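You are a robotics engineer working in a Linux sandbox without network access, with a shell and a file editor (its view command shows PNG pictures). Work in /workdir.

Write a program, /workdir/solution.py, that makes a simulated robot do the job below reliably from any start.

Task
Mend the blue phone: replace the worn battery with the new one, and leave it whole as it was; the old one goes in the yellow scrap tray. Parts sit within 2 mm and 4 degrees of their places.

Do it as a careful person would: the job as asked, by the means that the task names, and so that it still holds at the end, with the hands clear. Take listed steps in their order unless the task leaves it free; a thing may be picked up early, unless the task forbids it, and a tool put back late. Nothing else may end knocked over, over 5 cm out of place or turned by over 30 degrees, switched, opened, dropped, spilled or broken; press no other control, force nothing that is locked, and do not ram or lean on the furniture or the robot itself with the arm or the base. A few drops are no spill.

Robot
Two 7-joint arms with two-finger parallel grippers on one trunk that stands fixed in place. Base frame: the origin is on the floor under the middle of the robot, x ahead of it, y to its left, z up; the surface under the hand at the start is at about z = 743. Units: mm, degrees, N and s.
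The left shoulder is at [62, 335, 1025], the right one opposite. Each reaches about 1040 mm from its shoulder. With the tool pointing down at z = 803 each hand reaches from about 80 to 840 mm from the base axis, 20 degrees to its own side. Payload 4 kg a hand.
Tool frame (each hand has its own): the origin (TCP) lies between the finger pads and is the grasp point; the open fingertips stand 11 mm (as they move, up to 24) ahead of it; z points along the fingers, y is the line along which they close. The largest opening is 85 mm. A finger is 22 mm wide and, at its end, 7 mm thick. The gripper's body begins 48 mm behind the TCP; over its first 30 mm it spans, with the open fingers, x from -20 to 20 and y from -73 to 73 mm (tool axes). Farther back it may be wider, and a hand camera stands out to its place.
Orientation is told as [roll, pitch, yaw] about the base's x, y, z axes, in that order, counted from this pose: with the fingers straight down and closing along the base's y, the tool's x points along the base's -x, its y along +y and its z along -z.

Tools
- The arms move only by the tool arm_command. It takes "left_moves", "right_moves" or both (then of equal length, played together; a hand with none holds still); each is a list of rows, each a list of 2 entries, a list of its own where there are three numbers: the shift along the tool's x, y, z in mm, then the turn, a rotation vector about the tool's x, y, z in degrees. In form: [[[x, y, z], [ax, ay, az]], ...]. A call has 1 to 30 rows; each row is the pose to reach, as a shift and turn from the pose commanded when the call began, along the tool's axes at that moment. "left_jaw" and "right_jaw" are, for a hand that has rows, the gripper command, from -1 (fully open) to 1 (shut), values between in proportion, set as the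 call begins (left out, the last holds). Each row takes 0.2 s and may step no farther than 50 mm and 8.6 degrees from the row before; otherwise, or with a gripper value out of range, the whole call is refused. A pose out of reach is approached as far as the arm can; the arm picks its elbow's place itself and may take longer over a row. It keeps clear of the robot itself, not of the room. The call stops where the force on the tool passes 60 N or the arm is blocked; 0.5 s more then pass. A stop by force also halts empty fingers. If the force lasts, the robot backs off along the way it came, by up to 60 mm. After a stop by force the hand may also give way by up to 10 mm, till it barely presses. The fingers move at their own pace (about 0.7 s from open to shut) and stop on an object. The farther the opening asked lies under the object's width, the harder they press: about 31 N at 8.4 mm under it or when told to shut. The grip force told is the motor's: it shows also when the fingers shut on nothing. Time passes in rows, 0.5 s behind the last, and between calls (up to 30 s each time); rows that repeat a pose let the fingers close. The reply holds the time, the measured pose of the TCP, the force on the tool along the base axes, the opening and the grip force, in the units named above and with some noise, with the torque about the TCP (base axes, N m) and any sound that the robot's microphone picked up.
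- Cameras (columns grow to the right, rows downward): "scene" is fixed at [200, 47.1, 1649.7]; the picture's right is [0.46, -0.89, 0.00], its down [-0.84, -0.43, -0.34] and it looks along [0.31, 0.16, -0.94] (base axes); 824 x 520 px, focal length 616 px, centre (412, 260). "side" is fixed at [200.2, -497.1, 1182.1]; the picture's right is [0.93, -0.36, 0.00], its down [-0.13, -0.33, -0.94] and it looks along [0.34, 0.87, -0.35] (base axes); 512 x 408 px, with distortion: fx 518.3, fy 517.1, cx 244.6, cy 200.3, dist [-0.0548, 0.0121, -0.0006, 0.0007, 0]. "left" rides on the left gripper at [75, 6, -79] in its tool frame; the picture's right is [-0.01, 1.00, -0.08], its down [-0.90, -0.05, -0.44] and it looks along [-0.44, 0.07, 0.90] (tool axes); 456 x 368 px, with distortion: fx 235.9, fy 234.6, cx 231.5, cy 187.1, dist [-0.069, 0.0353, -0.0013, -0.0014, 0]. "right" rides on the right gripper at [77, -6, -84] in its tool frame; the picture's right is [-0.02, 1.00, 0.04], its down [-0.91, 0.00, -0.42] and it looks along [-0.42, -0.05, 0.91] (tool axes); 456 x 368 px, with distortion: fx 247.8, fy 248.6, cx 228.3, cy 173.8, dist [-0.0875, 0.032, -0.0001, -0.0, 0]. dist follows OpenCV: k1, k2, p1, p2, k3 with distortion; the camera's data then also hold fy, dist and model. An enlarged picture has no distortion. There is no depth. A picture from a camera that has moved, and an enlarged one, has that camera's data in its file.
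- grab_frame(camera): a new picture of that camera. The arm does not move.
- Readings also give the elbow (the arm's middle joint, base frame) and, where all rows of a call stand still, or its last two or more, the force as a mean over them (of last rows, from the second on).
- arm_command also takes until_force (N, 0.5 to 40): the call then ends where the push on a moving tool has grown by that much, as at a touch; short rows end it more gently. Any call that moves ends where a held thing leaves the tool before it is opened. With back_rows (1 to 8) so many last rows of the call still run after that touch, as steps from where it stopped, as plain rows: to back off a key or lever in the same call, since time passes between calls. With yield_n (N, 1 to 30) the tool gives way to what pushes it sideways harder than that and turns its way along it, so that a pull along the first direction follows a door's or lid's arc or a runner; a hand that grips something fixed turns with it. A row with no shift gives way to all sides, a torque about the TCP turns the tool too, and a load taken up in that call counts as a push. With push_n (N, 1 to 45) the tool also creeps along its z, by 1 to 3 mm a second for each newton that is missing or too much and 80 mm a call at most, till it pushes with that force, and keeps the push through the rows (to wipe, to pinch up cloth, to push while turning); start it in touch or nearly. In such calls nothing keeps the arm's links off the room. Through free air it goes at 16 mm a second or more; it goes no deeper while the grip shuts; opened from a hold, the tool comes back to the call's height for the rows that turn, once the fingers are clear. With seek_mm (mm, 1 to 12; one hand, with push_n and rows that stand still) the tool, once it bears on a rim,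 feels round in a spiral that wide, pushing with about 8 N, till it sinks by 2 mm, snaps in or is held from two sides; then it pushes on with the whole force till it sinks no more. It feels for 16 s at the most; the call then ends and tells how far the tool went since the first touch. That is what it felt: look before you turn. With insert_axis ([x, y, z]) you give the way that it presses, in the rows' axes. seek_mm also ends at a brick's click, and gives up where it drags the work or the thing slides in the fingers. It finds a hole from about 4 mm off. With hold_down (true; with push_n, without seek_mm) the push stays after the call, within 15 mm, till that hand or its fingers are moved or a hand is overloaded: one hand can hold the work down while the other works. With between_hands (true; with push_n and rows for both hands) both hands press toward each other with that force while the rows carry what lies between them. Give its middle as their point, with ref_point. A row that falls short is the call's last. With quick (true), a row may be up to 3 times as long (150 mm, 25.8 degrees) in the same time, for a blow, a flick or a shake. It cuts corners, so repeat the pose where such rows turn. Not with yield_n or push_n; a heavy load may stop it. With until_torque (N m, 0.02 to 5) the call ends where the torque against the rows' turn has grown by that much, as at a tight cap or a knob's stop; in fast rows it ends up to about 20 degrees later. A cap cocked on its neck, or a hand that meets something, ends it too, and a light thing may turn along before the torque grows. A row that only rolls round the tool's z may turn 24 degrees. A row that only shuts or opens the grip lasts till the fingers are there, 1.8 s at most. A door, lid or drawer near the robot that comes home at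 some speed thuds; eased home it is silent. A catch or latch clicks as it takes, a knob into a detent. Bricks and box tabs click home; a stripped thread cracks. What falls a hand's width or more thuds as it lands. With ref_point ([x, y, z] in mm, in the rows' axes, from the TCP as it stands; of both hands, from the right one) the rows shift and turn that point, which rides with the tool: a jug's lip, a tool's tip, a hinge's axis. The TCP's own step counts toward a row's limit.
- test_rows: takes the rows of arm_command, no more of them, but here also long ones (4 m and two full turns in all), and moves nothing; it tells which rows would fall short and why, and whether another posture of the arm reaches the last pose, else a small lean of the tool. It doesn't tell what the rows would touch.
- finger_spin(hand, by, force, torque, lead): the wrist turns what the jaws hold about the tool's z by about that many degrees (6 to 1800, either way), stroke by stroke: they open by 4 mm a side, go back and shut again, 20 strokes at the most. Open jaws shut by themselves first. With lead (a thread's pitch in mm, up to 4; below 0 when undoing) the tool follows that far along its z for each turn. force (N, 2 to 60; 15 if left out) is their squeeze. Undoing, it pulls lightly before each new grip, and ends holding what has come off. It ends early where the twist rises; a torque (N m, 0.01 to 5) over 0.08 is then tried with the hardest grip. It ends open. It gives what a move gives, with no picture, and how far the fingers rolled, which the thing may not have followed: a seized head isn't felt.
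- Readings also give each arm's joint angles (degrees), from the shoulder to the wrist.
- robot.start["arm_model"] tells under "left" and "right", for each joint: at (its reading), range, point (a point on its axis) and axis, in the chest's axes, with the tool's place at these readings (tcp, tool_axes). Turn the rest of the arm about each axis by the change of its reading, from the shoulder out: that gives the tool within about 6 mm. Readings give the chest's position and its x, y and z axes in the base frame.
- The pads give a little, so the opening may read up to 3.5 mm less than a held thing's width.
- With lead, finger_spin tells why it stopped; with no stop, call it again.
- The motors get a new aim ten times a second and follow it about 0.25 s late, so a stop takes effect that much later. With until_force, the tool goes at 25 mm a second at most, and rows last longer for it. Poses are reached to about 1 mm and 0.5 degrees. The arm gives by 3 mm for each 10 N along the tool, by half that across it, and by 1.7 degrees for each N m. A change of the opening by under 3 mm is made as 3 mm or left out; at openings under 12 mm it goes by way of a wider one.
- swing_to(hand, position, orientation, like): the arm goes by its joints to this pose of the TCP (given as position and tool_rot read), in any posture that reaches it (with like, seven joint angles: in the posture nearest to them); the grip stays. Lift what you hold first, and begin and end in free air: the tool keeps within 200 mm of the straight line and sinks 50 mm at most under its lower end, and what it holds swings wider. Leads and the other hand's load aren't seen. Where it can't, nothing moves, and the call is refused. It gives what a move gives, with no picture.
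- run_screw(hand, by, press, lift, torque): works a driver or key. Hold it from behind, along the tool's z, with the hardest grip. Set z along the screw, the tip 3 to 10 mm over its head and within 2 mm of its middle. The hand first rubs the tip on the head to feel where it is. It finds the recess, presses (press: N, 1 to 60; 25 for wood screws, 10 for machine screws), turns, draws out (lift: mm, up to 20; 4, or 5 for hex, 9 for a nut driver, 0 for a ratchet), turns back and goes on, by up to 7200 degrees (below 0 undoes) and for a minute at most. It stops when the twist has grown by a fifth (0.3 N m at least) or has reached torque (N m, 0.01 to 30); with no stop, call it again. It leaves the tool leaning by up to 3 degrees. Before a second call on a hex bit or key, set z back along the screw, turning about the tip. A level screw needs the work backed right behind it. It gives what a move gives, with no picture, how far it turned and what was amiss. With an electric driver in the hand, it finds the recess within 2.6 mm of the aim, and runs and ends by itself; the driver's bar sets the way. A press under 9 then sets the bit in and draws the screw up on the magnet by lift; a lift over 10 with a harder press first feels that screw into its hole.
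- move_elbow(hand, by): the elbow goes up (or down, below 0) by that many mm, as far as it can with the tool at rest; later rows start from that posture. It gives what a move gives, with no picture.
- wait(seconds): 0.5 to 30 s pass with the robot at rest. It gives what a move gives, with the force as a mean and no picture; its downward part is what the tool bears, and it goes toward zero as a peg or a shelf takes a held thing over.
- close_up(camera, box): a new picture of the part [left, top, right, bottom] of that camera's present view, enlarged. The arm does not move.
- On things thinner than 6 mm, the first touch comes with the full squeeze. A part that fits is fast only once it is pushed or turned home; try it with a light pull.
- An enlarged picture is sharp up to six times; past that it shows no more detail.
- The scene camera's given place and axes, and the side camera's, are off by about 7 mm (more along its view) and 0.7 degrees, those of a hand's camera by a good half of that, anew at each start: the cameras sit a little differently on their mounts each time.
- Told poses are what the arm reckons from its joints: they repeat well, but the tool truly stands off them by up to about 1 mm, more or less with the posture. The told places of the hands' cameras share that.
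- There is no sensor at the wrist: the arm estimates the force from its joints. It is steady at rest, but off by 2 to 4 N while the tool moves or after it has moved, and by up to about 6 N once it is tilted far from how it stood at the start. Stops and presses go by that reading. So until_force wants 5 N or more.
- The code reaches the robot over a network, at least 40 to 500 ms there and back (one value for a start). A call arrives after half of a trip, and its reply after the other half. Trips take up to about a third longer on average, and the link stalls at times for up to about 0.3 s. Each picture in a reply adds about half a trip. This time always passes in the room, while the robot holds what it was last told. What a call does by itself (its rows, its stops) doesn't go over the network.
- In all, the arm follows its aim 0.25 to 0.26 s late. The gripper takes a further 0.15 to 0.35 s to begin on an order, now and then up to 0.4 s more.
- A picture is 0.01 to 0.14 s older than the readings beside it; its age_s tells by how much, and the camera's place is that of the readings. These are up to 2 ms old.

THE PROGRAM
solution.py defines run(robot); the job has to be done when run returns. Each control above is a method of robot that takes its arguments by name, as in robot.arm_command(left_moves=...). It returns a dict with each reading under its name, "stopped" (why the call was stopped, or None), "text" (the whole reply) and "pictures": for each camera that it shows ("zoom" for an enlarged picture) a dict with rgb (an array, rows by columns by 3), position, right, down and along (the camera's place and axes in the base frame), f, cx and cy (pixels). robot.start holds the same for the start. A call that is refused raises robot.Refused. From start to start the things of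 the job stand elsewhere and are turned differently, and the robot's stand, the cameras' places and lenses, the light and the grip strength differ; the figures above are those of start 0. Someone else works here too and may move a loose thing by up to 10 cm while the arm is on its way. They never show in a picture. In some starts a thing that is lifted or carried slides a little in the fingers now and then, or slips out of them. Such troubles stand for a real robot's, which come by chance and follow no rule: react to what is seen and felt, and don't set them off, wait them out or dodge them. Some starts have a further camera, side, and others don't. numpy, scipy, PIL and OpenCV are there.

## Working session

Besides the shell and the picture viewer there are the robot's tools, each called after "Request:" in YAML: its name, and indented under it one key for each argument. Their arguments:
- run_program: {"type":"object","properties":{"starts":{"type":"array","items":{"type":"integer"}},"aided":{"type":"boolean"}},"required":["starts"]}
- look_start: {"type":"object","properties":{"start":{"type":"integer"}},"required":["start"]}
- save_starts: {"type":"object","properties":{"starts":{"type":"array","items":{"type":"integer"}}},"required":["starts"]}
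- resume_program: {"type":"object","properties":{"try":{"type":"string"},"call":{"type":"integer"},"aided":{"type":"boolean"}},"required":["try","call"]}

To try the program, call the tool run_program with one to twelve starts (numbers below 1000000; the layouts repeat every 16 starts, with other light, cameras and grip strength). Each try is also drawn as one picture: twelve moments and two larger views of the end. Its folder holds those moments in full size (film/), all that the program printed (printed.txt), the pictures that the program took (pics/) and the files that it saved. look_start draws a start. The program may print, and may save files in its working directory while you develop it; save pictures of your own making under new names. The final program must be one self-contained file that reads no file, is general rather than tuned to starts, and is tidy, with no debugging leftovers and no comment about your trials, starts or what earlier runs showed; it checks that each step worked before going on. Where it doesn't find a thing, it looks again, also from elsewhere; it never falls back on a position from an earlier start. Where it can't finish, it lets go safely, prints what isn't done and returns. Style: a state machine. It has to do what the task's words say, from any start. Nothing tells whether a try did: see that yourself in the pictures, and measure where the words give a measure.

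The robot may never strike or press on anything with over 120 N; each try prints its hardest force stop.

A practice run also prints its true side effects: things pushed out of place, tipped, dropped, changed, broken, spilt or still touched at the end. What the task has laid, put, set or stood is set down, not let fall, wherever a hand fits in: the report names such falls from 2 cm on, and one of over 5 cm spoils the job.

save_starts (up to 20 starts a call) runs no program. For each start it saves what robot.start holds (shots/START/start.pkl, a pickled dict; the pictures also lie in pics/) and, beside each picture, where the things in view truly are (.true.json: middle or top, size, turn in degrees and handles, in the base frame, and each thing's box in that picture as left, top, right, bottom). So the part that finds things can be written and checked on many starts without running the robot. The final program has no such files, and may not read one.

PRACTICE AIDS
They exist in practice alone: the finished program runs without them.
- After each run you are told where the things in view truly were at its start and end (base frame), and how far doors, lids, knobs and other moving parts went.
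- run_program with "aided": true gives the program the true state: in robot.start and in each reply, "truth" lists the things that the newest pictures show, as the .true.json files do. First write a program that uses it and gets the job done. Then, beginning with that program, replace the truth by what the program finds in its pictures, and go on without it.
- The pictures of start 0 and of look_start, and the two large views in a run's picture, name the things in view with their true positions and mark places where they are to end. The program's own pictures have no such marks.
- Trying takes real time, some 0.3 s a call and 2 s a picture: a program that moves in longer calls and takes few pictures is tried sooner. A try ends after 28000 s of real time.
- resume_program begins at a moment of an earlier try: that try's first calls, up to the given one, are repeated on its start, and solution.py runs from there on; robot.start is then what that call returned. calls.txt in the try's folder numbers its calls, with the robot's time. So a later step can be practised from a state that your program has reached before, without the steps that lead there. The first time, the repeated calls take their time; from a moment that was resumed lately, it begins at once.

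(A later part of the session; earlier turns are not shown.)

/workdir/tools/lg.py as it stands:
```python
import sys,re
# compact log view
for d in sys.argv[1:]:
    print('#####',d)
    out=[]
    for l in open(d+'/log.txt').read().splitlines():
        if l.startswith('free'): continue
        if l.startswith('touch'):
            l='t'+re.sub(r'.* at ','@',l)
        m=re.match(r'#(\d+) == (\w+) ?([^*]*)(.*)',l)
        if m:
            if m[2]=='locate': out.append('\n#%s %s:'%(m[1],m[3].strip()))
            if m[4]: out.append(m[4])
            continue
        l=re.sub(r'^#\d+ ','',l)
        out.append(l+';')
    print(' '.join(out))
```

Request:
run_program:
  starts: [129,130,135,136,137,138,139,140,141,142,143,144]

```text
start 129: the program ran to its end; ended at 810 s after 684 calls; force stops 0; side effects: none; picture: runs/050_start129/film.png
truly, at the start (base frame, mm): new battery middle [435.0, 90.0, 762.0], turned -83.0 degrees; phone chassis middle [595.0, 164.0, 774.0], turned -88.0 degrees; blue back cover middle [595.0, 164.0, 778.0], turned -88.0 degrees; scrap top [637.0, 5.0, 750.0], turned -98.0 degrees; blue parts board middle [562.0, 360.0, 750.0], turned -89.0 degrees; white keymat middle [501.0, 590.0, 763.0], turned -73.0 degrees; clear screen lens middle [565.0, 609.0, 761.0], turned -73.0 degrees; small display middle [628.0, 629.0, 761.0], turned -73.0 degrees; silver arrow pad middle [474.0, 665.0, 763.0], turned -73.0 degrees; wide parts board middle [542.0, 684.0, 753.0], turned -73.0 degrees; red front cover middle [569.0, 694.0, 757.0], turned -73.0 degrees; small battery board middle [426.0, 56.0, 753.0], turned -99.0 degrees; yellow scrap tray middle [637.0, 5.0, 759.0], turned -98.0 degrees; leaflet middle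 [830.0, 180.0, 884.0], turned -92.0 degrees; green main board middle [547.0, 766.0, 761.0], turned -73.0 degrees; blue cleaning caddy middle [553.0, -323.0, 767.0], turned -88.0 degrees
truly, at the end (base frame, mm): new battery middle [585.0, 163.0, 776.0], turned -88.0 degrees; phone chassis middle [595.0, 164.0, 774.0], turned -88.0 degrees; amber flex link middle [585.0, 163.0, 777.0], turned -88.0 degrees; blue back cover middle [595.0, 164.0, 778.0], turned -89.0 degrees; worn battery middle [636.0, 5.0, 753.0], turned 81.0 degrees; scrap top [637.0, 5.0, 751.0], turned -98.0 degrees; small battery board middle [426.0, 56.0, 753.0], turned -99.0 degrees; blue parts board middle [562.0, 360.0, 750.0], turned -89.0 degrees; yellow scrap tray middle [637.0, 5.0, 759.0], turned -98.0 degrees; blue cleaning caddy middle [553.0, -323.0, 767.0], turned -88.0 degrees; leaflet middle [830.0, 180.0, 884.0], turned -92.0 degrees; white spray bottle middle [686.0, -514.0, 799.0], turned -81.0 degrees
The battery is replaced, the phone is closed and the worn battery lies in the tray.

start 130: the program ran to its end; ended at 753 s after 676 calls; force stops 0; side effects: none; picture: runs/050_start130/film.png
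truly, at the start (base frame, mm): new battery middle [465.0, -47.0, 752.0], turned 111.0 degrees; phone chassis middle [570.0, 108.0, 765.0], turned -90.0 degrees; blue back cover middle [570.0, 108.0, 768.0], turned -90.0 degrees; scrap top [621.0, -27.0, 740.0], turned -78.0 degrees; blue parts board middle [545.0, 346.0, 739.0], turned -56.0 degrees; small battery board middle [471.0, -84.0, 743.0], turned -77.0 degrees; blue cleaning caddy middle [471.0, -368.0, 755.0], turned -90.0 degrees; yellow scrap tray middle [621.0, -27.0, 748.0], turned -78.0 degrees; leaflet middle [806.0, 185.0, 871.0], turned -92.0 degrees
truly, at the end (base frame, mm): new battery middle [559.0, 109.0, 766.0], turned -90.0 degrees; phone chassis middle [570.0, 108.0, 765.0], turned -90.0 degrees; amber flex link middle [560.0, 109.0, 767.0], turned -89.0 degrees; blue back cover middle [570.0, 108.0, 768.0], turned -90.0 degrees; worn battery middle [622.0, -27.0, 742.0], turned 102.0 degrees; scrap top [621.0, -27.0, 740.0], turned -78.0 degrees; small battery board middle [471.0, -84.0, 743.0], turned -77.0 degrees; yellow scrap tray middle [621.0, -27.0, 748.0], turned -78.0 degrees; blue parts board middle [545.0, 346.0, 739.0], turned -56.0 degrees; blue cleaning caddy middle [471.0, -368.0, 755.0], turned -90.0 degrees; white spray bottle middle [661.0, -529.0, 792.0], turned -90.0 degrees; leaflet middle [806.0, 185.0, 871.0], turned -92.0 degrees; small wooden rack middle [631.0, -597.0, 775.0], turned -90.0 degrees
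The battery is replaced, the phone is closed and the worn battery lies in the tray.

start 135: the program ran to its end; ended at 1195 s after 1239 calls; force stops 0; side effects: none; picture: runs/050_start135/film.png
truly, at the start (base frame, mm): new battery middle [512.0, -20.0, 762.0], turned 124.0 degrees; phone chassis middle [654.0, 99.0, 775.0], turned -86.0 degrees; blue back cover middle [654.0, 99.0, 779.0], turned -86.0 degrees; scrap top [700.0, -29.0, 751.0], turned -66.0 degrees; blue parts board middle [642.0, 326.0, 751.0], turned -26.0 degrees; small battery board middle [522.0, -49.0, 754.0], turned -65.0 degrees; white keymat middle [556.0, 551.0, 763.0], turned -78.0 degrees; blue cleaning caddy middle [622.0, -391.0, 768.0], turned -83.0 degrees; yellow scrap tray middle [700.0, -29.0, 760.0], turned -66.0 degrees
truly, at the end (base frame, mm): new battery middle [644.0, 98.0, 777.0], turned -86.0 degrees; phone chassis middle [654.0, 99.0, 775.0], turned -86.0 degrees; amber flex link middle [644.0, 99.0, 778.0], turned -87.0 degrees; black inner frame middle [654.0, 99.0, 778.0], turned -86.0 degrees; blue back cover middle [654.0, 99.0, 779.0], turned -86.0 degrees; worn battery middle [700.0, -27.0, 754.0], turned -96.0 degrees; scrap top [700.0, -29.0, 751.0], turned -66.0 degrees; small battery board middle [522.0, -49.0, 754.0], turned -65.0 degrees; yellow scrap tray middle [700.0, -29.0, 760.0], turned -66.0 degrees; blue parts board middle [642.0, 326.0, 751.0], turned -26.0 degrees; blue cleaning caddy middle [622.0, -391.0, 768.0], turned -83.0 degrees; leaflet middle [901.0, 163.0, 888.0], turned -89.0 degrees
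the whole phone came up with the inner frame; putting it back
fasten: the phone does not sit right
fasten: the phone does not sit right
fasten: the phone does not sit right
The battery is replaced, the phone is closed and the worn battery lies in the tray.

start 136: the program ran to its end; ended at 937 s after 850 calls; force stops 0; side effects: none; picture: runs/050_start136/film.png
truly, at the start (base frame, mm): new battery middle [786.0, -45.0, 750.0], turned -120.0 degrees; phone chassis middle [697.0, 68.0, 763.0], turned -78.0 degrees; blue back cover middle [697.0, 68.0, 767.0], turned -78.0 degrees; scrap top [601.0, -116.0, 738.0], turned -46.0 degrees; blue parts board middle [619.0, 241.0, 737.0], turned 60.0 degrees; yellow scrap tray middle [601.0, -116.0, 747.0], turned -46.0 degrees; white keymat middle [635.0, 494.0, 750.0], turned -32.0 degrees; silver arrow pad middle [567.0, 532.0, 750.0], turned -32.0 degrees
truly, at the end (base frame, mm): new battery middle [687.0, 66.0, 765.0], turned -78.0 degrees; phone chassis middle [697.0, 68.0, 763.0], turned -78.0 degrees; black inner frame middle [697.0, 68.0, 766.0], turned -78.0 degrees; blue back cover middle [697.0, 68.0, 767.0], turned -78.0 degrees; worn battery middle [601.0, -116.0, 740.0], turned -46.0 degrees; scrap top [602.0, -118.0, 738.0], turned -46.0 degrees; yellow scrap tray middle [602.0, -118.0, 747.0], turned -46.0 degrees; blue parts board middle [623.0, 238.0, 737.0], turned 61.0 degrees; small battery board middle [785.0, -78.0, 740.0], turned -97.0 degrees; leaflet middle [927.0, 149.0, 862.0], turned -69.0 degrees
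the whole phone came up with the inner frame; putting it back
The battery is replaced, the phone is closed and the worn battery lies in the tray.

start 137: the program ran to its end; ended at 852 s after 813 calls; force stops 0; side effects: none; picture: runs/050_start137/film.png
truly, at the start (base frame, mm): new battery middle [606.0, 5.0, 748.0], turned 129.0 degrees; phone chassis middle [694.0, 198.0, 761.0], turned -80.0 degrees; blue back cover middle [694.0, 198.0, 764.0], turned -80.0 degrees; scrap top [768.0, 37.0, 736.0], turned -65.0 degrees; small battery board middle [622.0, -19.0, 739.0], turned -51.0 degrees; blue parts board middle [603.0, 376.0, 735.0], turned -119.0 degrees; yellow scrap tray middle [768.0, 37.0, 745.0], turned -65.0 degrees
truly, at the end (base frame, mm): new battery middle [685.0, 196.0, 762.0], turned -80.0 degrees; phone chassis middle [694.0, 198.0, 761.0], turned -80.0 degrees; amber flex link middle [684.0, 196.0, 764.0], turned -80.0 degrees; black inner frame middle [694.0, 198.0, 763.0], turned -80.0 degrees; blue back cover middle [694.0, 198.0, 764.0], turned -80.0 degrees; worn battery middle [770.0, 38.0, 739.0], turned -94.0 degrees; scrap top [768.0, 37.0, 736.0], turned -65.0 degrees; small battery board middle [622.0, -19.0, 739.0], turned -51.0 degrees; blue parts board middle [601.0, 376.0, 735.0], turned -120.0 degrees; yellow scrap tray middle [768.0, 37.0, 745.0], turned -65.0 degrees; leaflet middle [932.0, 273.0, 868.0], turned -87.0 degrees
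the whole phone came up with the inner frame; putting it back
The battery is replaced, the phone is closed and the worn battery lies in the tray.

start 138: the program ran to its end; ended at 795 s after 742 calls; force stops 0; side effects: none; picture: runs/050_start138/film.png
truly, at the start (base frame, mm): new battery middle [519.0, 7.0, 749.0], turned 69.0 degrees; phone chassis middle [689.0, 27.0, 763.0], turned -95.0 degrees; blue back cover middle [689.0, 27.0, 767.0], turned -95.0 degrees; scrap top [709.0, -118.0, 737.0], turned -84.0 degrees; blue parts board middle [672.0, 253.0, 737.0], turned -96.0 degrees; small battery board middle [517.0, -26.0, 740.0], turned -90.0 degrees; blue cleaning caddy middle [557.0, -494.0, 755.0], turned -73.0 degrees; yellow scrap tray middle [709.0, -118.0, 746.0], turned -84.0 degrees; small display middle [658.0, 450.0, 748.0], turned -149.0 degrees
truly, at the end (base frame, mm): new battery middle [679.0, 27.0, 765.0], turned -95.0 degrees; phone chassis middle [689.0, 27.0, 763.0], turned -95.0 degrees; amber flex link middle [679.0, 28.0, 766.0], turned -96.0 degrees; blue back cover middle [689.0, 27.0, 767.0], turned -96.0 degrees; worn battery middle [710.0, -116.0, 740.0], turned -114.0 degrees; scrap top [709.0, -118.0, 737.0], turned -84.0 degrees; small battery board middle [517.0, -26.0, 740.0], turned -90.0 degrees; yellow scrap tray middle [709.0, -118.0, 746.0], turned -84.0 degrees; blue parts board middle [672.0, 253.0, 737.0], turned -96.0 degrees; blue cleaning caddy middle [557.0, -494.0, 755.0], turned -73.0 degrees; leaflet middle [935.0, 57.0, 873.0], turned -92.0 degrees
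The battery is replaced, the phone is closed and the worn battery lies in the tray.

start 139: the program ran to its end; ended at 738 s after 693 calls; force stops 0; side effects: none; picture: runs/050_start139/film.png
truly, at the start (base frame, mm): new battery middle [723.0, -322.0, 753.0], turned 81.0 degrees; phone chassis middle [713.0, -130.0, 766.0], turned -98.0 degrees; blue back cover middle [713.0, -130.0, 770.0], turned -98.0 degrees; scrap top [587.0, -270.0, 740.0], turned 71.0 degrees; yellow scrap tray middle [587.0, -270.0, 749.0], turned 71.0 degrees; blue cleaning caddy middle [586.0, -602.0, 756.0], turned -98.0 degrees; small battery board middle [731.0, -294.0, 743.0], turned 75.0 degrees
truly, at the end (base frame, mm): new battery middle [704.0, -128.0, 768.0], turned -98.0 degrees; phone chassis middle [713.0, -130.0, 766.0], turned -98.0 degrees; blue back cover middle [713.0, -130.0, 770.0], turned -99.0 degrees; worn battery middle [587.0, -271.0, 743.0], turned -109.0 degrees; scrap top [587.0, -270.0, 740.0], turned 71.0 degrees; yellow scrap tray middle [587.0, -270.0, 749.0], turned 71.0 degrees; small battery board middle [731.0, -294.0, 743.0], turned 75.0 degrees; blue parts board middle [724.0, 88.0, 740.0], turned -66.0 degrees; white keymat middle [644.0, 407.0, 753.0], turned -147.0 degrees; leaflet middle [966.0, -117.0, 871.0], turned -99.0 degrees
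The battery is replaced, the phone is closed and the worn battery lies in the tray.

start 140: the program ran to its end; ended at 1118 s after 1037 calls; force stops 0; side effects: none; picture: runs/050_start140/film.png
truly, at the start (base frame, mm): new battery middle [451.0, -148.0, 760.0], turned -62.0 degrees; phone chassis middle [578.0, -65.0, 774.0], turned -95.0 degrees; blue back cover middle [578.0, -65.0, 778.0], turned -95.0 degrees; scrap top [604.0, -232.0, 748.0], turned -87.0 degrees; blue parts board middle [589.0, 132.0, 747.0], turned -140.0 degrees; small battery board middle [465.0, -177.0, 751.0], turned -59.0 degrees; yellow scrap tray middle [604.0, -232.0, 756.0], turned -87.0 degrees; blue cleaning caddy middle [476.0, -543.0, 764.0], turned -95.0 degrees; white keymat middle [541.0, 388.0, 760.0], turned -99.0 degrees; clear screen lens middle [607.0, 378.0, 758.0], turned -99.0 degrees; small display middle [672.0, 367.0, 758.0], turned -99.0 degrees
truly, at the end (base frame, mm): new battery middle [567.0, -64.0, 776.0], turned -95.0 degrees; phone chassis middle [578.0, -65.0, 774.0], turned -95.0 degrees; amber flex link middle [567.0, -64.0, 777.0], turned -97.0 degrees; black inner frame middle [578.0, -65.0, 777.0], turned -94.0 degrees; blue back cover middle [578.0, -65.0, 778.0], turned -95.0 degrees; worn battery middle [607.0, -231.0, 751.0], turned -121.0 degrees; scrap top [604.0, -232.0, 748.0], turned -87.0 degrees; small battery board middle [463.0, -181.0, 751.0], turned -58.0 degrees; blue parts board middle [589.0, 131.0, 747.0], turned -139.0 degrees; blue cleaning caddy middle [476.0, -543.0, 764.0], turned -95.0 degrees; yellow scrap tray middle [604.0, -232.0, 756.0], turned -87.0 degrees; leaflet middle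 [841.0, -95.0, 867.0], turned -92.0 degrees; white spray bottle middle [615.0, -711.0, 797.0], turned -95.0 degrees
the whole phone came up with the inner frame; putting it back
insert: the part is not between the fingers
looking for the new battery
pick: the part is not between the fingers
pick: the fingers find no room beside the new battery
pick: the fingers find no room beside the new battery
The battery is replaced, the phone is closed and the worn battery lies in the tray.

start 141: the program ran to its end; ended at 1051 s after 769 calls; force stops 0; side effects: none; picture: runs/050_start141/film.png
truly, at the start (base frame, mm): new battery middle [525.0, -65.0, 765.0], turned 118.0 degrees; phone chassis middle [638.0, 53.0, 779.0], turned -89.0 degrees; blue back cover middle [638.0, 53.0, 782.0], turned -89.0 degrees; scrap top [661.0, -100.0, 753.0], turned -88.0 degrees; blue parts board middle [604.0, 258.0, 752.0], turned -114.0 degrees; small battery board middle [536.0, -97.0, 756.0], turned -79.0 degrees; white keymat middle [609.0, 500.0, 765.0], turned -37.0 degrees; silver arrow pad middle [546.0, 543.0, 765.0], turned -37.0 degrees; yellow scrap tray middle [661.0, -100.0, 762.0], turned -88.0 degrees; clear screen lens middle [648.0, 550.0, 763.0], turned -37.0 degrees
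truly, at the end (base frame, mm): new battery middle [628.0, 52.0, 780.0], turned -89.0 degrees; phone chassis middle [638.0, 53.0, 779.0], turned -89.0 degrees; amber flex link middle [628.0, 52.0, 781.0], turned -90.0 degrees; blue back cover middle [638.0, 53.0, 782.0], turned -89.0 degrees; worn battery middle [661.0, -101.0, 756.0], turned -88.0 degrees; scrap top [661.0, -100.0, 753.0], turned -88.0 degrees; small battery board middle [536.0, -97.0, 756.0], turned -79.0 degrees; yellow scrap tray middle [661.0, -100.0, 762.0], turned -88.0 degrees; blue parts board middle [604.0, 258.0, 752.0], turned -114.0 degrees; blue cleaning caddy middle [597.0, -460.0, 769.0], turned -65.0 degrees; leaflet middle [895.0, 17.0, 884.0], turned -95.0 degrees
the whole phone came up with the flex link; putting it back
The battery is replaced, the phone is closed and the worn battery lies in the tray.

start 142: the program ran to its end; ended at 921 s after 694 calls; force stops 0; side effects: none; picture: runs/050_start142/film.png
truly, at the start (base frame, mm): new battery middle [547.0, 208.0, 762.0], turned 93.0 degrees; phone chassis middle [698.0, 283.0, 774.0], turned -78.0 degrees; blue back cover middle [698.0, 283.0, 777.0], turned -78.0 degrees; scrap top [769.0, 155.0, 751.0], turned -95.0 degrees; blue parts board middle [626.0, 511.0, 750.0], turned -112.0 degrees; small battery board middle [558.0, 173.0, 753.0], turned -68.0 degrees; small display middle [620.0, 697.0, 762.0], turned -120.0 degrees; clear screen lens middle [563.0, 730.0, 762.0], turned -120.0 degrees
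truly, at the end (base frame, mm): new battery middle [690.0, 281.0, 775.0], turned -78.0 degrees; phone chassis middle [698.0, 283.0, 774.0], turned -78.0 degrees; amber flex link middle [689.0, 281.0, 776.0], turned -78.0 degrees; black inner frame middle [698.0, 283.0, 776.0], turned -78.0 degrees; blue back cover middle [698.0, 283.0, 777.0], turned -79.0 degrees; worn battery middle [769.0, 155.0, 753.0], turned -95.0 degrees; scrap top [769.0, 155.0, 751.0], turned -95.0 degrees; small battery board middle [558.0, 173.0, 753.0], turned -68.0 degrees; yellow scrap tray middle [769.0, 155.0, 760.0], turned -95.0 degrees; blue parts board middle [625.0, 509.0, 750.0], turned -112.0 degrees; leaflet middle [920.0, 453.0, 882.0], turned -73.0 degrees
insert: the part is not between the fingers
looking for the new battery
The battery is replaced, the phone is closed and the worn battery lies in the tray.

start 143: the program ran to its end; ended at 709 s after 690 calls; force stops 0; side effects: none; picture: runs/050_start143/film.png
truly, at the start (base frame, mm): new battery middle [659.0, 88.0, 750.0], turned -39.0 degrees; phone chassis middle [627.0, 175.0, 764.0], turned -87.0 degrees; blue back cover middle [627.0, 175.0, 767.0], turned -87.0 degrees; scrap top [479.0, 131.0, 739.0], turned -94.0 degrees; blue parts board middle [553.0, 335.0, 739.0], turned -73.0 degrees; yellow scrap tray middle [479.0, 131.0, 748.0], turned -94.0 degrees; small battery board middle [669.0, 53.0, 742.0], turned -69.0 degrees; blue cleaning caddy middle [590.0, -323.0, 757.0], turned -83.0 degrees; white keymat middle [578.0, 589.0, 751.0], turned -75.0 degrees
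truly, at the end (base frame, mm): new battery middle [617.0, 175.0, 765.0], turned -87.0 degrees; phone chassis middle [627.0, 175.0, 764.0], turned -87.0 degrees; amber flex link middle [617.0, 175.0, 766.0], turned -86.0 degrees; black inner frame middle [627.0, 175.0, 766.0], turned -88.0 degrees; blue back cover middle [627.0, 175.0, 767.0], turned -88.0 degrees; worn battery middle [479.0, 129.0, 742.0], turned -94.0 degrees; scrap top [480.0, 131.0, 739.0], turned -94.0 degrees; yellow scrap tray middle [480.0, 131.0, 748.0], turned -94.0 degrees; blue parts board middle [553.0, 335.0, 739.0], turned -73.0 degrees; small battery board middle [669.0, 54.0, 742.0], turned -69.0 degrees; blue cleaning caddy middle [590.0, -323.0, 757.0], turned -83.0 degrees; leaflet middle [884.0, 165.0, 873.0], turned -89.0 degrees
The battery is replaced, the phone is closed and the worn battery lies in the tray.

start 144: the program ran to its end; ended at 740 s after 718 calls; force stops 0; side effects: none; picture: runs/050_start144/film.png
truly, at the start (base frame, mm): new battery middle [437.0, 132.0, 758.0], turned 69.0 degrees; phone chassis middle [539.0, 270.0, 772.0], turned -80.0 degrees; blue back cover middle [539.0, 270.0, 775.0], turned -80.0 degrees; scrap top [616.0, 161.0, 747.0], turned -86.0 degrees; small battery board middle [427.0, 98.0, 750.0], turned -116.0 degrees; blue parts board middle [556.0, 450.0, 746.0], turned -113.0 degrees; yellow scrap tray middle [616.0, 161.0, 756.0], turned -86.0 degrees; white keymat middle [452.0, 712.0, 759.0], turned -56.0 degrees; blue cleaning caddy middle [546.0, -221.0, 765.0], turned -76.0 degrees; clear screen lens middle [506.0, 748.0, 757.0], turned -56.0 degrees; leaflet middle [792.0, 199.0,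 866.0], turned -82.0 degrees
truly, at the end (base frame, mm): new battery middle [529.0, 268.0, 773.0], turned -80.0 degrees; phone chassis middle [539.0, 270.0, 772.0], turned -80.0 degrees; amber flex link middle [529.0, 268.0, 775.0], turned -77.0 degrees; black inner frame middle [539.0, 270.0, 775.0], turned -79.0 degrees; blue back cover middle [539.0, 270.0, 775.0], turned -79.0 degrees; worn battery middle [615.0, 159.0, 750.0], turned 93.0 degrees; scrap top [616.0, 160.0, 747.0], turned -86.0 degrees; small battery board middle [427.0, 98.0, 750.0], turned -116.0 degrees; yellow scrap tray middle [616.0, 160.0, 756.0], turned -86.0 degrees; blue parts board middle [556.0, 445.0, 746.0], turned -112.0 degrees; leaflet middle [792.0, 199.0, 866.0], turned -82.0 degrees; blue cleaning caddy middle [546.0, -221.0, 765.0], turned -76.0 degrees
fasten: the flex link does not sit right
The battery is replaced, the phone is closed and the worn battery lies in the tray.
```

```bash
cd /workdir && mkdir -p keep/src_050 && cp src/* keep/src_050/; grep -h "SHORT\|RESYNC\|SWING" runs/050*/log.txt | cut -c1-60 | head -20; python3 tools/lg.py runs/050_start135 runs/050_start136 runs/050_start137 runs/050_start140 runs/050_start141 | grep "####\|inner frame>bench\|phone>\|link>bench" | cut -c1-520; python3 tools/lg.py runs/050_start144 | grep "link>seat"; for r in 036 037 038 039 045 046 048 049 050; do echo $r $(ls -d runs/${r}_* | wc -l) $(cat runs/${r}_*/printed.txt | grep -c "came up with the inner") $(cat runs/${r}_*/printed.txt | grep -c "came up with the back") $(cat runs/${r}_*/printed.txt | grep -c "came up with the flex") $(cat runs/${r}_*/printed.txt | grep -c "came up with the worn"); done
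```

```text
#14 RESYNC (29.6 -3.6 -17.0 -.7 5.1 -.4)
#17 RESYNC (-29.2 3.0 16.2 .8 -5.2 .4)
#48 RESYNC (-.8 .5 7.0 -.1 0 -.1)
##### runs/050_start135
#11 inner frame>bench: seat (.2 -.5 -.2 0 0 0); grip 0.3 50N; roll 5 F8 *pop; *snap held (-.3 -.5 -.9 -1.1 -.2 .3); rest None *pop *pop; RESYNC (29.6 -3.6 -17.0 -.7 5.1 -.4); t@3.1 F12; insert (-5.0 1.5 3.2 .5 -1.2 .2); released (4.3 -5.4 -.3 -2.4 2.4 -.2); RESYNC (-29.2 3.0 16.2 .8 -5.2 .4); sits (-.6 -3.8 3.2 -1.9 1.2 -.1); TROUBLE the phone does not sit right; 
#18 phone>holder: grip 0.4 19N; held (.3 -1.1 .9 -1.8 -1.5 0); t@3.2 F4; insert (.1 -.6 3.6 .7 .6 -.6); t@3.6 F4; insert (.9 -.3 3.5 .2 .2 -.4); t@3.6 F4; insert (-.2 0 3.6 .2 .3 0); t@3.6 F6; insert (.1 -.1 3.7 -.1 .1 -.1); t@3.6 F5; insert (.2 -.8 3.7 -.1 .1 0); t@3.5 F6; insert (.5 .1 3.4 .1 .2 -.1); t@3.2 F5; insert (-.2 -.4 3.7 -.1 .1 -.1); t@3.4 F5; insert (.8 -.5 3.6 .3 .4 -.2); t@3.5 F4; insert (-.3 .3 3.6 -.1 .1 0); t@3.6 F5; released (.6 0 .1 0 0 0); sits (.3 .1 3.6 0 0 -.2); t@0.2 F5; press F50 (.4 .1 -.
#42 phone>holder: grip 1.6 16N; held (-.2 -.2 .5 -.1 -.1 .2); t@3.2 F4; insert (0 -.1 3.4 0 .2 -.2); t@3.5 F6; insert (.6 0 3.4 0 .2 -.8); t@3.5 F3; insert (.7 0 3.4 .4 .4 -.9); t@3.4 F4; insert (.6 -.2 3.6 .2 .3 -.2); t@3.5 F3; insert (-.3 0 3.4 -.2 .1 0); t@3.6 F4; insert (0 .6 3.6 -.1 .1 .3); t@3.6 F4; insert (.3 -.6 3.5 .2 .3 -.1); t@3.5 F3; insert (.3 .4 3.6 -.1 .1 0); t@3.5 F3; insert (-.4 -.4 3.4 0 .1 -.1); t@3.3 F2; released (.2 .1 .5 .2 .1 -.2); sits (.5 .3 3.9 0 0 0); t@-0.1 F7; press F52 (.5 -.2 -.4 0); 
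#66 phone>holder: grip 1.6 17N; held (.4 .3 -.3 .7 -.2 .3); t@3.5 F5; insert (.3 -.3 3.6 -.2 0 .1); t@3.1 F3; insert (.4 -.6 2.3 .3 -.2 -2.5); released (-.5 0 .3 -.4 .3 .2); sits (-.1 -.5 2.4 0 0 -2.2); t@0.1 F3; press F25 (.7 -.2 -1.0 .2) *snap; press F42 (-.3 .1 -2.3 0) *snap; press F51 (.2 0 -.5 .1); sits (0 -.1 0 0 0 -1.3); 
#75 inner frame>bench: seat (.1 0 .1 0 0 -1.3); grip 0.3 51N; roll -5 F7; roll -7 F11 *pop; held (-.3 .5 -.1 1.9 -.4 -.3); rest 1.00 (-.2 -.1 0 .1); t@-0.0 F8; released (.5 -.7 -.3 -.1 .1 -.1); 
#80 flex link>bench: seat (-.3 .1 -.5 0 0 0); t@0.6 F4; grip 0.3 50N; lever F4 *pop; held (-.7 -.1 -.1 -.3 1.5 .6); rest 1.00 (-.3 -.2 -.2 0); t@5.9 F4; released (.3 0 .2 .1 0 -.2); 
##### runs/050_start136
#11 inner frame>bench: seat (.6 -.4 .3 0 0 0); grip 0.2 33N; roll 5 F5 *pop; *pop held (-.5 -1.7 -1.3 -2.8 -.6 .2); rest None; t@1.4 F2; insert (-.1 -.5 1.5 .2 .1 -.1); released (.5 -.1 .1 -.2 -.1 0) *snap; sits (.4 -.7 1.7 0 0 -.1); t@-0.5 F4; press F32 (0 0 -1.7 -.1) *snap; press F51 (.2 -.2 -.6 -.1); sits (.4 -.9 .5 0 0 -.1); 
#19 inner frame>bench: seat (.1 -.8 .4 0 0 -.1); grip 0.2 33N; roll -5 F7 *pop; held (.4 .5 -.7 1.1 -.6 .1); rest 1.00 (.1 -.6 .3 -.1); t@0.7 F6; released (.1 -.3 0 0 -.1 .1); 
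#24 flex link>bench: seat (.1 -.1 .3 0 0 -.1); t@-0.1 F4; grip 0.1 33N; lever F2; *pop held (-.7 -3.1 .7 -7.8 .9 0); rest 1.00 (-.1 -.6 .2 -.1); t@6.6 F5; released (.2 -2.6 -.5 1.9 .2 -.8); 
##### runs/050_start137
#11 inner frame>bench: seat (.3 -.6 -.2 0 0 0); grip 0.3 89N; roll 5 F6 *pop; *pop held (-.6 .3 -.1 -1.7 -.5 -.1); rest None; t@2.1 F5; insert (.4 0 1.8 -.2 .1 0); released (1.0 .4 .3 .3 -.2 .2); sits (-.4 .9 2.5 0 0 .2); t@-0.3 F5; press F23 (.5 -.5 -1.9 -.1) *snap; press F43 (-.1 .3 -1.6 -.1) *snap; press F52 (.4 -.4 -.8 -.1); sits (-.1 -.1 0 0 0 .1); 
#19 inner frame>bench: seat (.1 .1 -.1 0 0 .1); grip -0.0 88N; roll -5 F6; roll -7 F12 *pop; held (0 1.0 -.1 1.8 -.5 -.2); rest 1.00 (-.1 .3 -.2 -.1); t@0.3 F7; released (.1 0 -.7 .2 0 .1); 
#24 flex link>bench: seat (-.3 .2 -.2 0 0 -.1); t@0.3 F4; grip 0.3 89N; lever F2 *pop; held (-.6 .6 -.4 .2 .2 -.3); rest 1.00 (.3 .2 -.3 0); t@5.2 F7; released (-.1 2.1 .5 .2 -.3 -.6); 
##### runs/050_start140
#11 inner frame>bench: seat (-.2 -.6 .2 0 0 0); grip 0.2 75N; roll 5 F4; roll 7 F3; roll 9 F20 *pop; held (0 -.3 -.3 -.4 .4 .1); rest None; t@0.7 F4; insert (0 0 .9 -.2 .1 0); released (.2 -.2 .1 .2 -.2 .1); sits (0 -.2 1.4 0 0 -.1); t@-0.5 F4; press F6 (-.5 .3 -1.0 -.1) *snap; press F51 (.2 -.1 -.8 0); sits (.1 -.5 .1 0 0 .1); 
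#19 inner frame>bench: seat (0 -.6 .1 0 0 .1); grip 0.2 75N; roll -5 F2; roll -7 F1; roll -9 F0; roll -11 F12 *pop; held (-.2 .1 -.4 .6 -.7 .1); rest 1.00 (-.3 -.3 .1 .1); t@0.4 F4; released (.2 -.4 -.1 0 0 0); 
#24 flex link>bench: seat (-.3 -.2 0 0 0 .2); t@-0.1 F6; grip 0.2 72N; lever F5 *pop; held (-.4 -.5 0 -.3 .5 .6); rest 1.00 (-.1 -.5 0 .2); t@5.9 F9; released (-.1 .4 .1 -.3 -.1 .1); 
##### runs/050_start141
#11 inner frame>bench: seat (.3 -.5 -.2 0 0 -.1); grip 0.7 35N; roll 5 F10 *pop; held (-.4 -.4 -.1 -.8 .1 -.2); rest 1.00 (0 -.6 -.2 0); t@5.4 F5; released (-.7 1.8 .5 .1 -.1 -.1); 
#16 flex link>bench: seat (0 -.1 -.3 0 0 0); t@0.3 F6; grip 0.4 35N *pop; lever F6; held (-.2 -.3 .1 -.5 .1 .7); rest None; t@0.2 F4; insert (.1 -.4 .4 -.2 -.1 0); released (.1 -.2 .3 .2 0 .2); sits (0 0 1.0 0 0 .2); t@0.3 F5; press F12 (0 -.2 -1.4 0) *snap; press F51 (0 0 -.7 .1); sits (-.2 -.1 -.2 0 0 .2); 
#24 flex link>bench: seat (-.2 -.1 -.3 0 0 .2); t@0.2 F8; grip 0.4 32N; lever F6 *pop; held (-.5 .3 0 .6 .1 .1); rest 1.00 (-.4 -.7 -.4 .2); t@-0.3 F7; released (-.1 -.1 -.1 .2 -.1 0); 
#38 flex link>seat: t@-1.0 F7; grip -0.0 24N; held (-.1 -.2 -.5 -.4 -.3 -1.4); t@0.0 F8; insert (.2 .1 1.1 .1 -1.4 .5); opened 2.1 0N; released (0 .7 -.8 -.1 1.2 2.2); sits (-.2 -.1 1.2 0 0 2.6); TROUBLE the flex link does not sit right; 
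#44 flex link>seat: t@-2.0 F6; grip -0.0 18N; held (.6 .1 -1.4 -.9 .4 -1.6); rest 1.00 (.6 .4 -.1 0); t@1.2 F7; insert (.2 .4 1.1 .1 -.1 .1); opened 1.1 0N; released (.6 1.2 -1.0 -.2 -.1 2.0); sits (-.1 .1 1.2 0 0 2.3); t@-0.4 F6; press F12 (-.5 .3 -1.0 -.1) *snap; press F52 (0 0 -.6 0); sits (0 -.2 0 0 0 2.3); 
036 8 0 4 0 0
037 4 0 0 0 0
038 8 0 0 0 0
039 12 4 0 0 0
045 12 0 0 0 0
046 6 0 0 0 0
048 6 1 1 0 0
049 5 0 0 0 0
050 12 4 0 1 0
```

```bash
cd /workdir && grep -n "RESYNC\|rest None\|== lift" runs/050_start135/log.txt | head -5; grep -n " L2[3-9] \| L3[0-1] " runs/050_start135/trace.txt | sed 's/\. / /g; s/\.\]/]/g; s/  */ /g' | cut -c1-200 | head -24
```

```text
12:#7 == lift back cover>bench
25:#12 == lift inner frame>bench *snap
27:#14 rest None *pop *pop
29:#14 RESYNC (29.6 -3.6 -17.0 -.7 5.1 -.4)
34:#17 RESYNC (-29.2 3.0 16.2 .8 -5.2 .4)
98:l L23 p[655 97 795] r[ -4 -0 -176] e[ 408 216 1232] j[ 19 61 -10 54 14 68 -34] F[-1 3 8] w53 
99:l L24 p[655 97 796] r[ -5 -0 -176] e[ 407 213 1232] j[ 20 61 -10 54 14 69 -34] F[ 6 -2 -10] w53 
100:l L24 p[655 98 795] r[ -1 -0 -176] e[ 407 231 1240] j[ 17 59 -12 57 12 65 -33] F[ 8 -3 -12] w53 
101:l L25 p[655 98 795] r[ -1 0 -176] e[ 407 231 1240] j[ 17 59 -12 57 12 65 -33] F[ 8 -4 -10] w53 
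102:l L25 p[655 98 795] r[ -1 0 -176] e[ 407 231 1240] j[ 17 59 -12 58 12 65 -33] F[ 8 -4 -11] w53 
103:l L26 p[643 101 819] r[ 1 5 -175] e[ 382 245 1282] j[ 16 52 -13 69 15 56 -36] F[35 6 8] w53 
104:l L26 p[643 101 819] r[ 1 5 -175] e[ 382 245 1282] j[ 16 52 -13 69 15 56 -36] F[35 6 8] w53 
105:l L29 p[649 101 807] r[ -2 -1 -176] e[ 405 235 1246] j[ 16 58 -13 57 14 67 -34] F[32 5 4] w53 
106:l L29 p[649 101 807] r[ -2 -1 -176] e[ 405 235 1246] j[ 16 58 -13 57 14 67 -33] F[32 5 4] w53 
107:l L29 p[649 101 803] r[ -1 -1 -175] e[ 405 236 1246] j[ 16 58 -13 58 13 66 -34] F[33 5 3] w53 
108:l L29 p[649 101 801] r[ -1 -0 -175] e[ 405 236 1246] j[ 16 58 -13 58 14 65 -34] F[33 5 5] w53 
109:l L29 p[649 101 800] r[ -1 0 -175] e[ 403 235 1250] j[ 16 58 -13 60 14 64 -34] F[28 7 8] w53 
110:l L29 p[649 101 799] r[ -1 1 -175] e[ 403 236 1251] j[ 16 58 -13 60 14 63 -34] F[26 8 11] w53 
111:l L29 p[649 100 798] r[ -1 1 -175] e[ 403 235 1250] j[ 16 58 -13 60 14 63 -35] F[25 9 12] w53 
112:l L30 p[649 100 798] r[ -1 1 -175] e[ 403 236 1249] j[ 16 58 -13 60 14 63 -34] F[25 9 12] w53 
113:l L31 p[649 100 798] r[ -1 1 -175] e[ 403 236 1249] j[ 16 58 -13 60 14 63 -34] F[25 8 13] w53 
114:l L31 p[627 95 781] r[ -1 -4 -175] e[ 409 234 1238] j[ 16 60 -14 60 12 65 -34] F[-0 5 -2] w59 
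115:l L31 p[628 91 795] r[ -1 -3 -176] e[ 406 233 1244] j[ 16 59 -14 59 12 67 -34] F[0 1 1] w59 
116:l L31 p[628 91 794] r[ -1 -4 -176] e[ 406 233 1243] j[ 16 59 -14 59 12 67 -34] F[0 1 1] w59 
```

```bash
cd /workdir && cat src/t_frame.py; grep -l "came up with the inner" runs/0[34]*/printed.txt; for r in runs/038_* runs/039_* runs/045_* runs/048_* runs/050_*; do python3 tools/lg.py $r | grep "inner frame>bench" | sed "s/^#[0-9]* inner frame>bench:/${r#runs/}/; s/seat ([^)]*); //; s/; t@.*//; s/held ([^ ]* \([^ ]*\) \([^ ]*\) \([^ ]*\)[^)]*)/h \1 \2 \3/; s/rest 1.00.*/ok/; s/roll //g; s/_start/_/"; done
```

```text
class FrameJob(Job):
    n = 0
    def plan_moves(self, c):
        Job.plan_moves(self, c)
        self.moves = [(self.cover, "bench")] + [(self.frame, "seat")] * 5
    def next_move(self):
        self.frame.fast = True; self.frame.pulls = 0
        return Job.next_move(self)
    def finish(self): self.withdraw()
def run(robot):
    try: return FrameJob(robot).run()
    except SystemExit: pass
    finally:
        say('end'); open('log.txt', 'w').write('\n'.join(LOG) + '\n'); pickle.dump(PICS, open('pics.pkl', 'wb'))
runs/034_start0/printed.txt
runs/039_start113/printed.txt
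runs/039_start114/printed.txt
runs/039_start117/printed.txt
runs/040_start114/printed.txt
runs/041_start114/printed.txt
runs/048_start6/printed.txt
038_104 grip 0.2 86N; rock 4.0 F8 T1.9; rock 8.0 F8 T1.2; rock 12.0 F12 T1.0 *pop; grip 0.2 87N; h -.1 -1.1 0; ok
038_105 grip -0.1 66N; rock 4.0 F8 T0.8; rock 8.0 F10 T0.7; rock 12.0 F14 T0.6 *pop; grip -0.1 66N; h -.1 -1.2 .1; ok
038_106 grip 0.1 26N; rock 4.0 F8 T0.6; rock 8.0 F7 T0.8; rock 12.0 F8 T0.7 *pop; grip 0.1 25N; h .2 1.8 0; ok
038_107 grip -0.3 51N; rock 4.0 F8 T0.4; rock 8.0 F8 T0.2; rock 12.0 F10 T0.3 *pop; grip -0.3 51N; h -.1 -1.7 0; ok
038_108 grip 0.0 60N; rock 4.0 F8 T0.8; rock 8.0 F10 T0.7 *pop; grip 0.0 60N; h .1 -1.8 -.5; ok
038_109 grip 0.1 45N; rock 4.0 F9 T0.8; rock 8.0 F10 T0.9; rock 12.0 F12 T0.8 *pop; grip 0.1 45N; h .2 -2.3 .7; ok
038_110 grip 0.3 86N; rock 4.0 F8 T0.7; rock 8.0 F8 T0.7; rock 12.0 F8 T1.0; rock 16.0 F10 T0.2 *pop; grip 0.3 86N; h .1 -2.0 .3; ok
038_111 grip 0.2 37N; rock 4.0 F10 T0.4; rock 8.0 F13 T0.6 *pop; grip 0.2 37N; h 0 -3.0 -.2; ok
039_112 grip 0.1 49N; rock 4.0 F12 T0.7; rock 8.0 F14 T0.9; rock 12.0 F15 T0.6 *pop; grip -0.2 49N; h .1 -.7 .2; ok
039_113 grip 0.6 60N; rock 4.0 F11 T0.6 *pop; grip 0.6 60N *snap; h .3 1.4 .2 *pop; rest None
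039_113 grip 0.6 60N; rock 4.0 F8 T0.4 *pop; grip 0.6 60N; h .7 .2 .4; ok
039_114 grip 0.1 26N; rock 4.0 F11 T0.5; rock 8.0 F11 T0.4; rock 12.0 F12 T0.5; rock 16.0 F14 T0.6; rock 20.0 F13 T0.7; rock 24.0 F16 T0.6; grip 0.4 26N; h .4 .4 -.1 *pop; rest None
039_114 grip 0.4 26N; rock 4.0 F10 T0.2; rock 8.0 F10 T0.3; rock 12.0 F11 T0.8; rock 16.0 F13 T0.8; rock 20.0 F14 T0.8; rock 24.0 F14 T0.5; grip 0.4 26N; h .5 .8 -.4 *pop; ok
039_115 grip -0.0 93N; rock 4.0 F8 T0.9; rock 8.0 F9 T0.2 *pop; grip 0.4 93N; h -.1 -.6 -1.0; ok
039_116 grip -0.1 66N; rock 4.0 F11 T0.7; rock 8.0 F10 T1.0; rock 12.0 F13 T0.7 *pop; grip -0.1 66N; h 0 .5 0; ok
039_117 grip -0.5 62N; rock 4.0 F13 T0.7; rock 8.0 F13 T1.2; rock 12.0 F12 T0.8; rock 16.0 F15 T1.0 *pop; grip -0.5 63N *snap; h .2 .2 .2 *pop; rest None
039_117 t@-0.5 F7; press F50 (.1 0 -.5 -.1); grip -0.5 63N; rock 4.0 F11 T0.7; rock 8.0 F14 T1.0; rock 12.0 F14 T1.1; rock 16.0 F14 T1.2 *pop; grip -0.5 63N *snap; h .5 .4 .1 *pop; rest None
039_117 grip -0.5 63N; rock 4.0 F11 T1.0; rock 8.0 F12 T0.6 *pop; grip -0.5 62N; h .1 -.1 -.4; ok
039_118 grip -0.2 67N; rock 4.0 F12 T0.6; rock 8.0 F13 T0.4 *pop; grip -0.2 67N; h -.2 -1.7 -.2; ok
039_119 grip 0.1 69N; rock 4.0 F6 T2.1; rock 8.0 F14 T0.9 *pop; grip 0.5 69N; h .1 -.6 -.2; ok
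039_120 grip 0.4 27N; rock 4.0 F7 T0.8; rock 8.0 F7 T1.0 *pop; grip 0.4 28N; h -.2 -1.1 -.3; ok
039_121 grip -0.1 47N; rock 4.0 F8 T0.5; rock 8.0 F10 T0.6; rock 12.0 F11 T0.6 *pop; grip -0.1 47N; h 0 .2 0; ok
039_122 grip 0.5 24N; rock 4.0 F8 T0.3; rock 8.0 F8 T0.5 *pop; grip 0.5 24N; h .2 -1.7 0; ok
039_122 search 1.00 (-18.5 253.5 -24.3 0 0 1.2); grip 0.5 19N; h .1 .7 .1
039_123 grip 0.3 89N; rock 4.0 F8 T0.9; rock 8.0 F8 T0.8; rock 12.0 F10 T0.5 *pop; grip -0.4 88N; h -.2 -.4 -.1; ok
045_120 grip 0.2 27N; 5 F5 *pop; h -.1 -.7 -.7; ok
045_124 grip 0.1 58N; 5 F7 *pop; h -.5 -.4 -1.0; ok
045_125 grip 0.1 69N; 5 F10; 7 F7; 9 F11 *pop; h -.3 0 -.8; ok
045_126 grip 0.3 50N; 5 F6 *pop; h -.9 -.4 -1.6; ok
045_127 grip 0.3 42N; 5 F10 *pop; h -.9 -.4 -.6; ok
045_128 grip 0.0 55N; 5 F6; 7 F12 *pop; h -.2 -.4 -1.3; ok
045_129 grip 0.3 59N; 5 F8; 7 F11 *pop; h -.7 -.3 -2.9; ok
045_130 t@-0.4 F5; press F52 (.2 .1 -.5 0); grip -0.1 67N; 5 F6; 7 F3; 9 F10 *pop; h -.7 -.1 -1.8; ok
045_131 grip -0.3 39N; 5 F10 *pop; h -.6 -1.0 -1.3; ok
045_132 grip 0.0 62N; 5 F10 *pop; h -.3 -.3 -1.0; ok
045_133 grip -0.1 61N; 5 F8; 7 F7; 9 F16 *pop; h .1 -.3 -1.1; ok
045_134 grip -0.2 82N; 5 F6; 7 F10 *pop; h -.1 -.4 -.7; ok
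048_1 grip 0.4 64N; 5 F8; 7 F12 *pop; h -.4 -.1 -1.6; ok
048_11 grip 0.3 97N; 5 F2; 7 F0; 9 F-1; 11 F4; *pop h -.2 -.7 -.6; ok
048_13 grip 0.3 30N; 5 F8 *pop; h -.4 -1.0 -1.2; ok
048_2 grip -0.1 71N; 5 F6; 7 F10 *pop; h -.4 -.3 -.7; ok
048_6 grip 0.0 37N; 5 F8 *pop; *snap *pop h -1.5 -1.3 -3.3; rest None
048_6 grip 0.0 36N; -5 F10 *pop; h .4 -.5 .8; ok
048_8 grip 0.2 62N; 5 F4; 7 F6 *pop; h 0 -.6 -1.4; ok
050_129 grip 0.2 59N; 5 F5; 7 F10 *pop; h -.5 -.6 -1.5; ok
050_130 grip -0.1 67N; 5 F7; 7 F10 *pop; h .4 -.7 -.4; ok
050_135 grip 0.3 50N; 5 F8 *pop; *snap h -.5 -.9 -1.1; rest None *pop *pop; RESYNC (29.6 -3.6 -17.0 -.7 5.1 -.4)
050_135 grip 0.3 51N; -5 F7; -7 F11 *pop; h .5 -.1 1.9; ok
050_136 grip 0.2 33N; 5 F5 *pop; *pop h -1.7 -1.3 -2.8; rest None
050_136 grip 0.2 33N; -5 F7 *pop; h .5 -.7 1.1; ok
050_137 grip 0.3 89N; 5 F6 *pop; *pop h .3 -.1 -1.7; rest None
050_137 grip -0.0 88N; -5 F6; -7 F12 *pop; h 1.0 -.1 1.8; ok
050_138 grip 0.1 58N; 5 F5; 7 F8 *pop *pop; h 0 -.5 -.5; ok
050_139 grip 0.3 62N; 5 F4; 7 F2; 9 F8 *pop; h -.3 0 -.9; ok
050_140 grip 0.2 75N; 5 F4; 7 F3; 9 F20 *pop; h -.3 -.3 -.4; rest None
050_140 grip 0.2 75N; -5 F2; -7 F1; -9 F0; -11 F12 *pop; h .1 -.4 .6; ok
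050_141 grip 0.7 35N; 5 F10 *pop; h -.4 -.1 -.8; ok
050_142 grip -0.0 74N; 5 F6; 7 F10 *pop; h -.9 .1 -2.1; ok
050_143 grip 0.6 57N; 5 F6; 7 F9 *pop; h -.5 -.6 -1.0; ok
050_144 grip -0.1 24N; 5 F10 *pop; h -.3 -1.4 -1.7; ok
```

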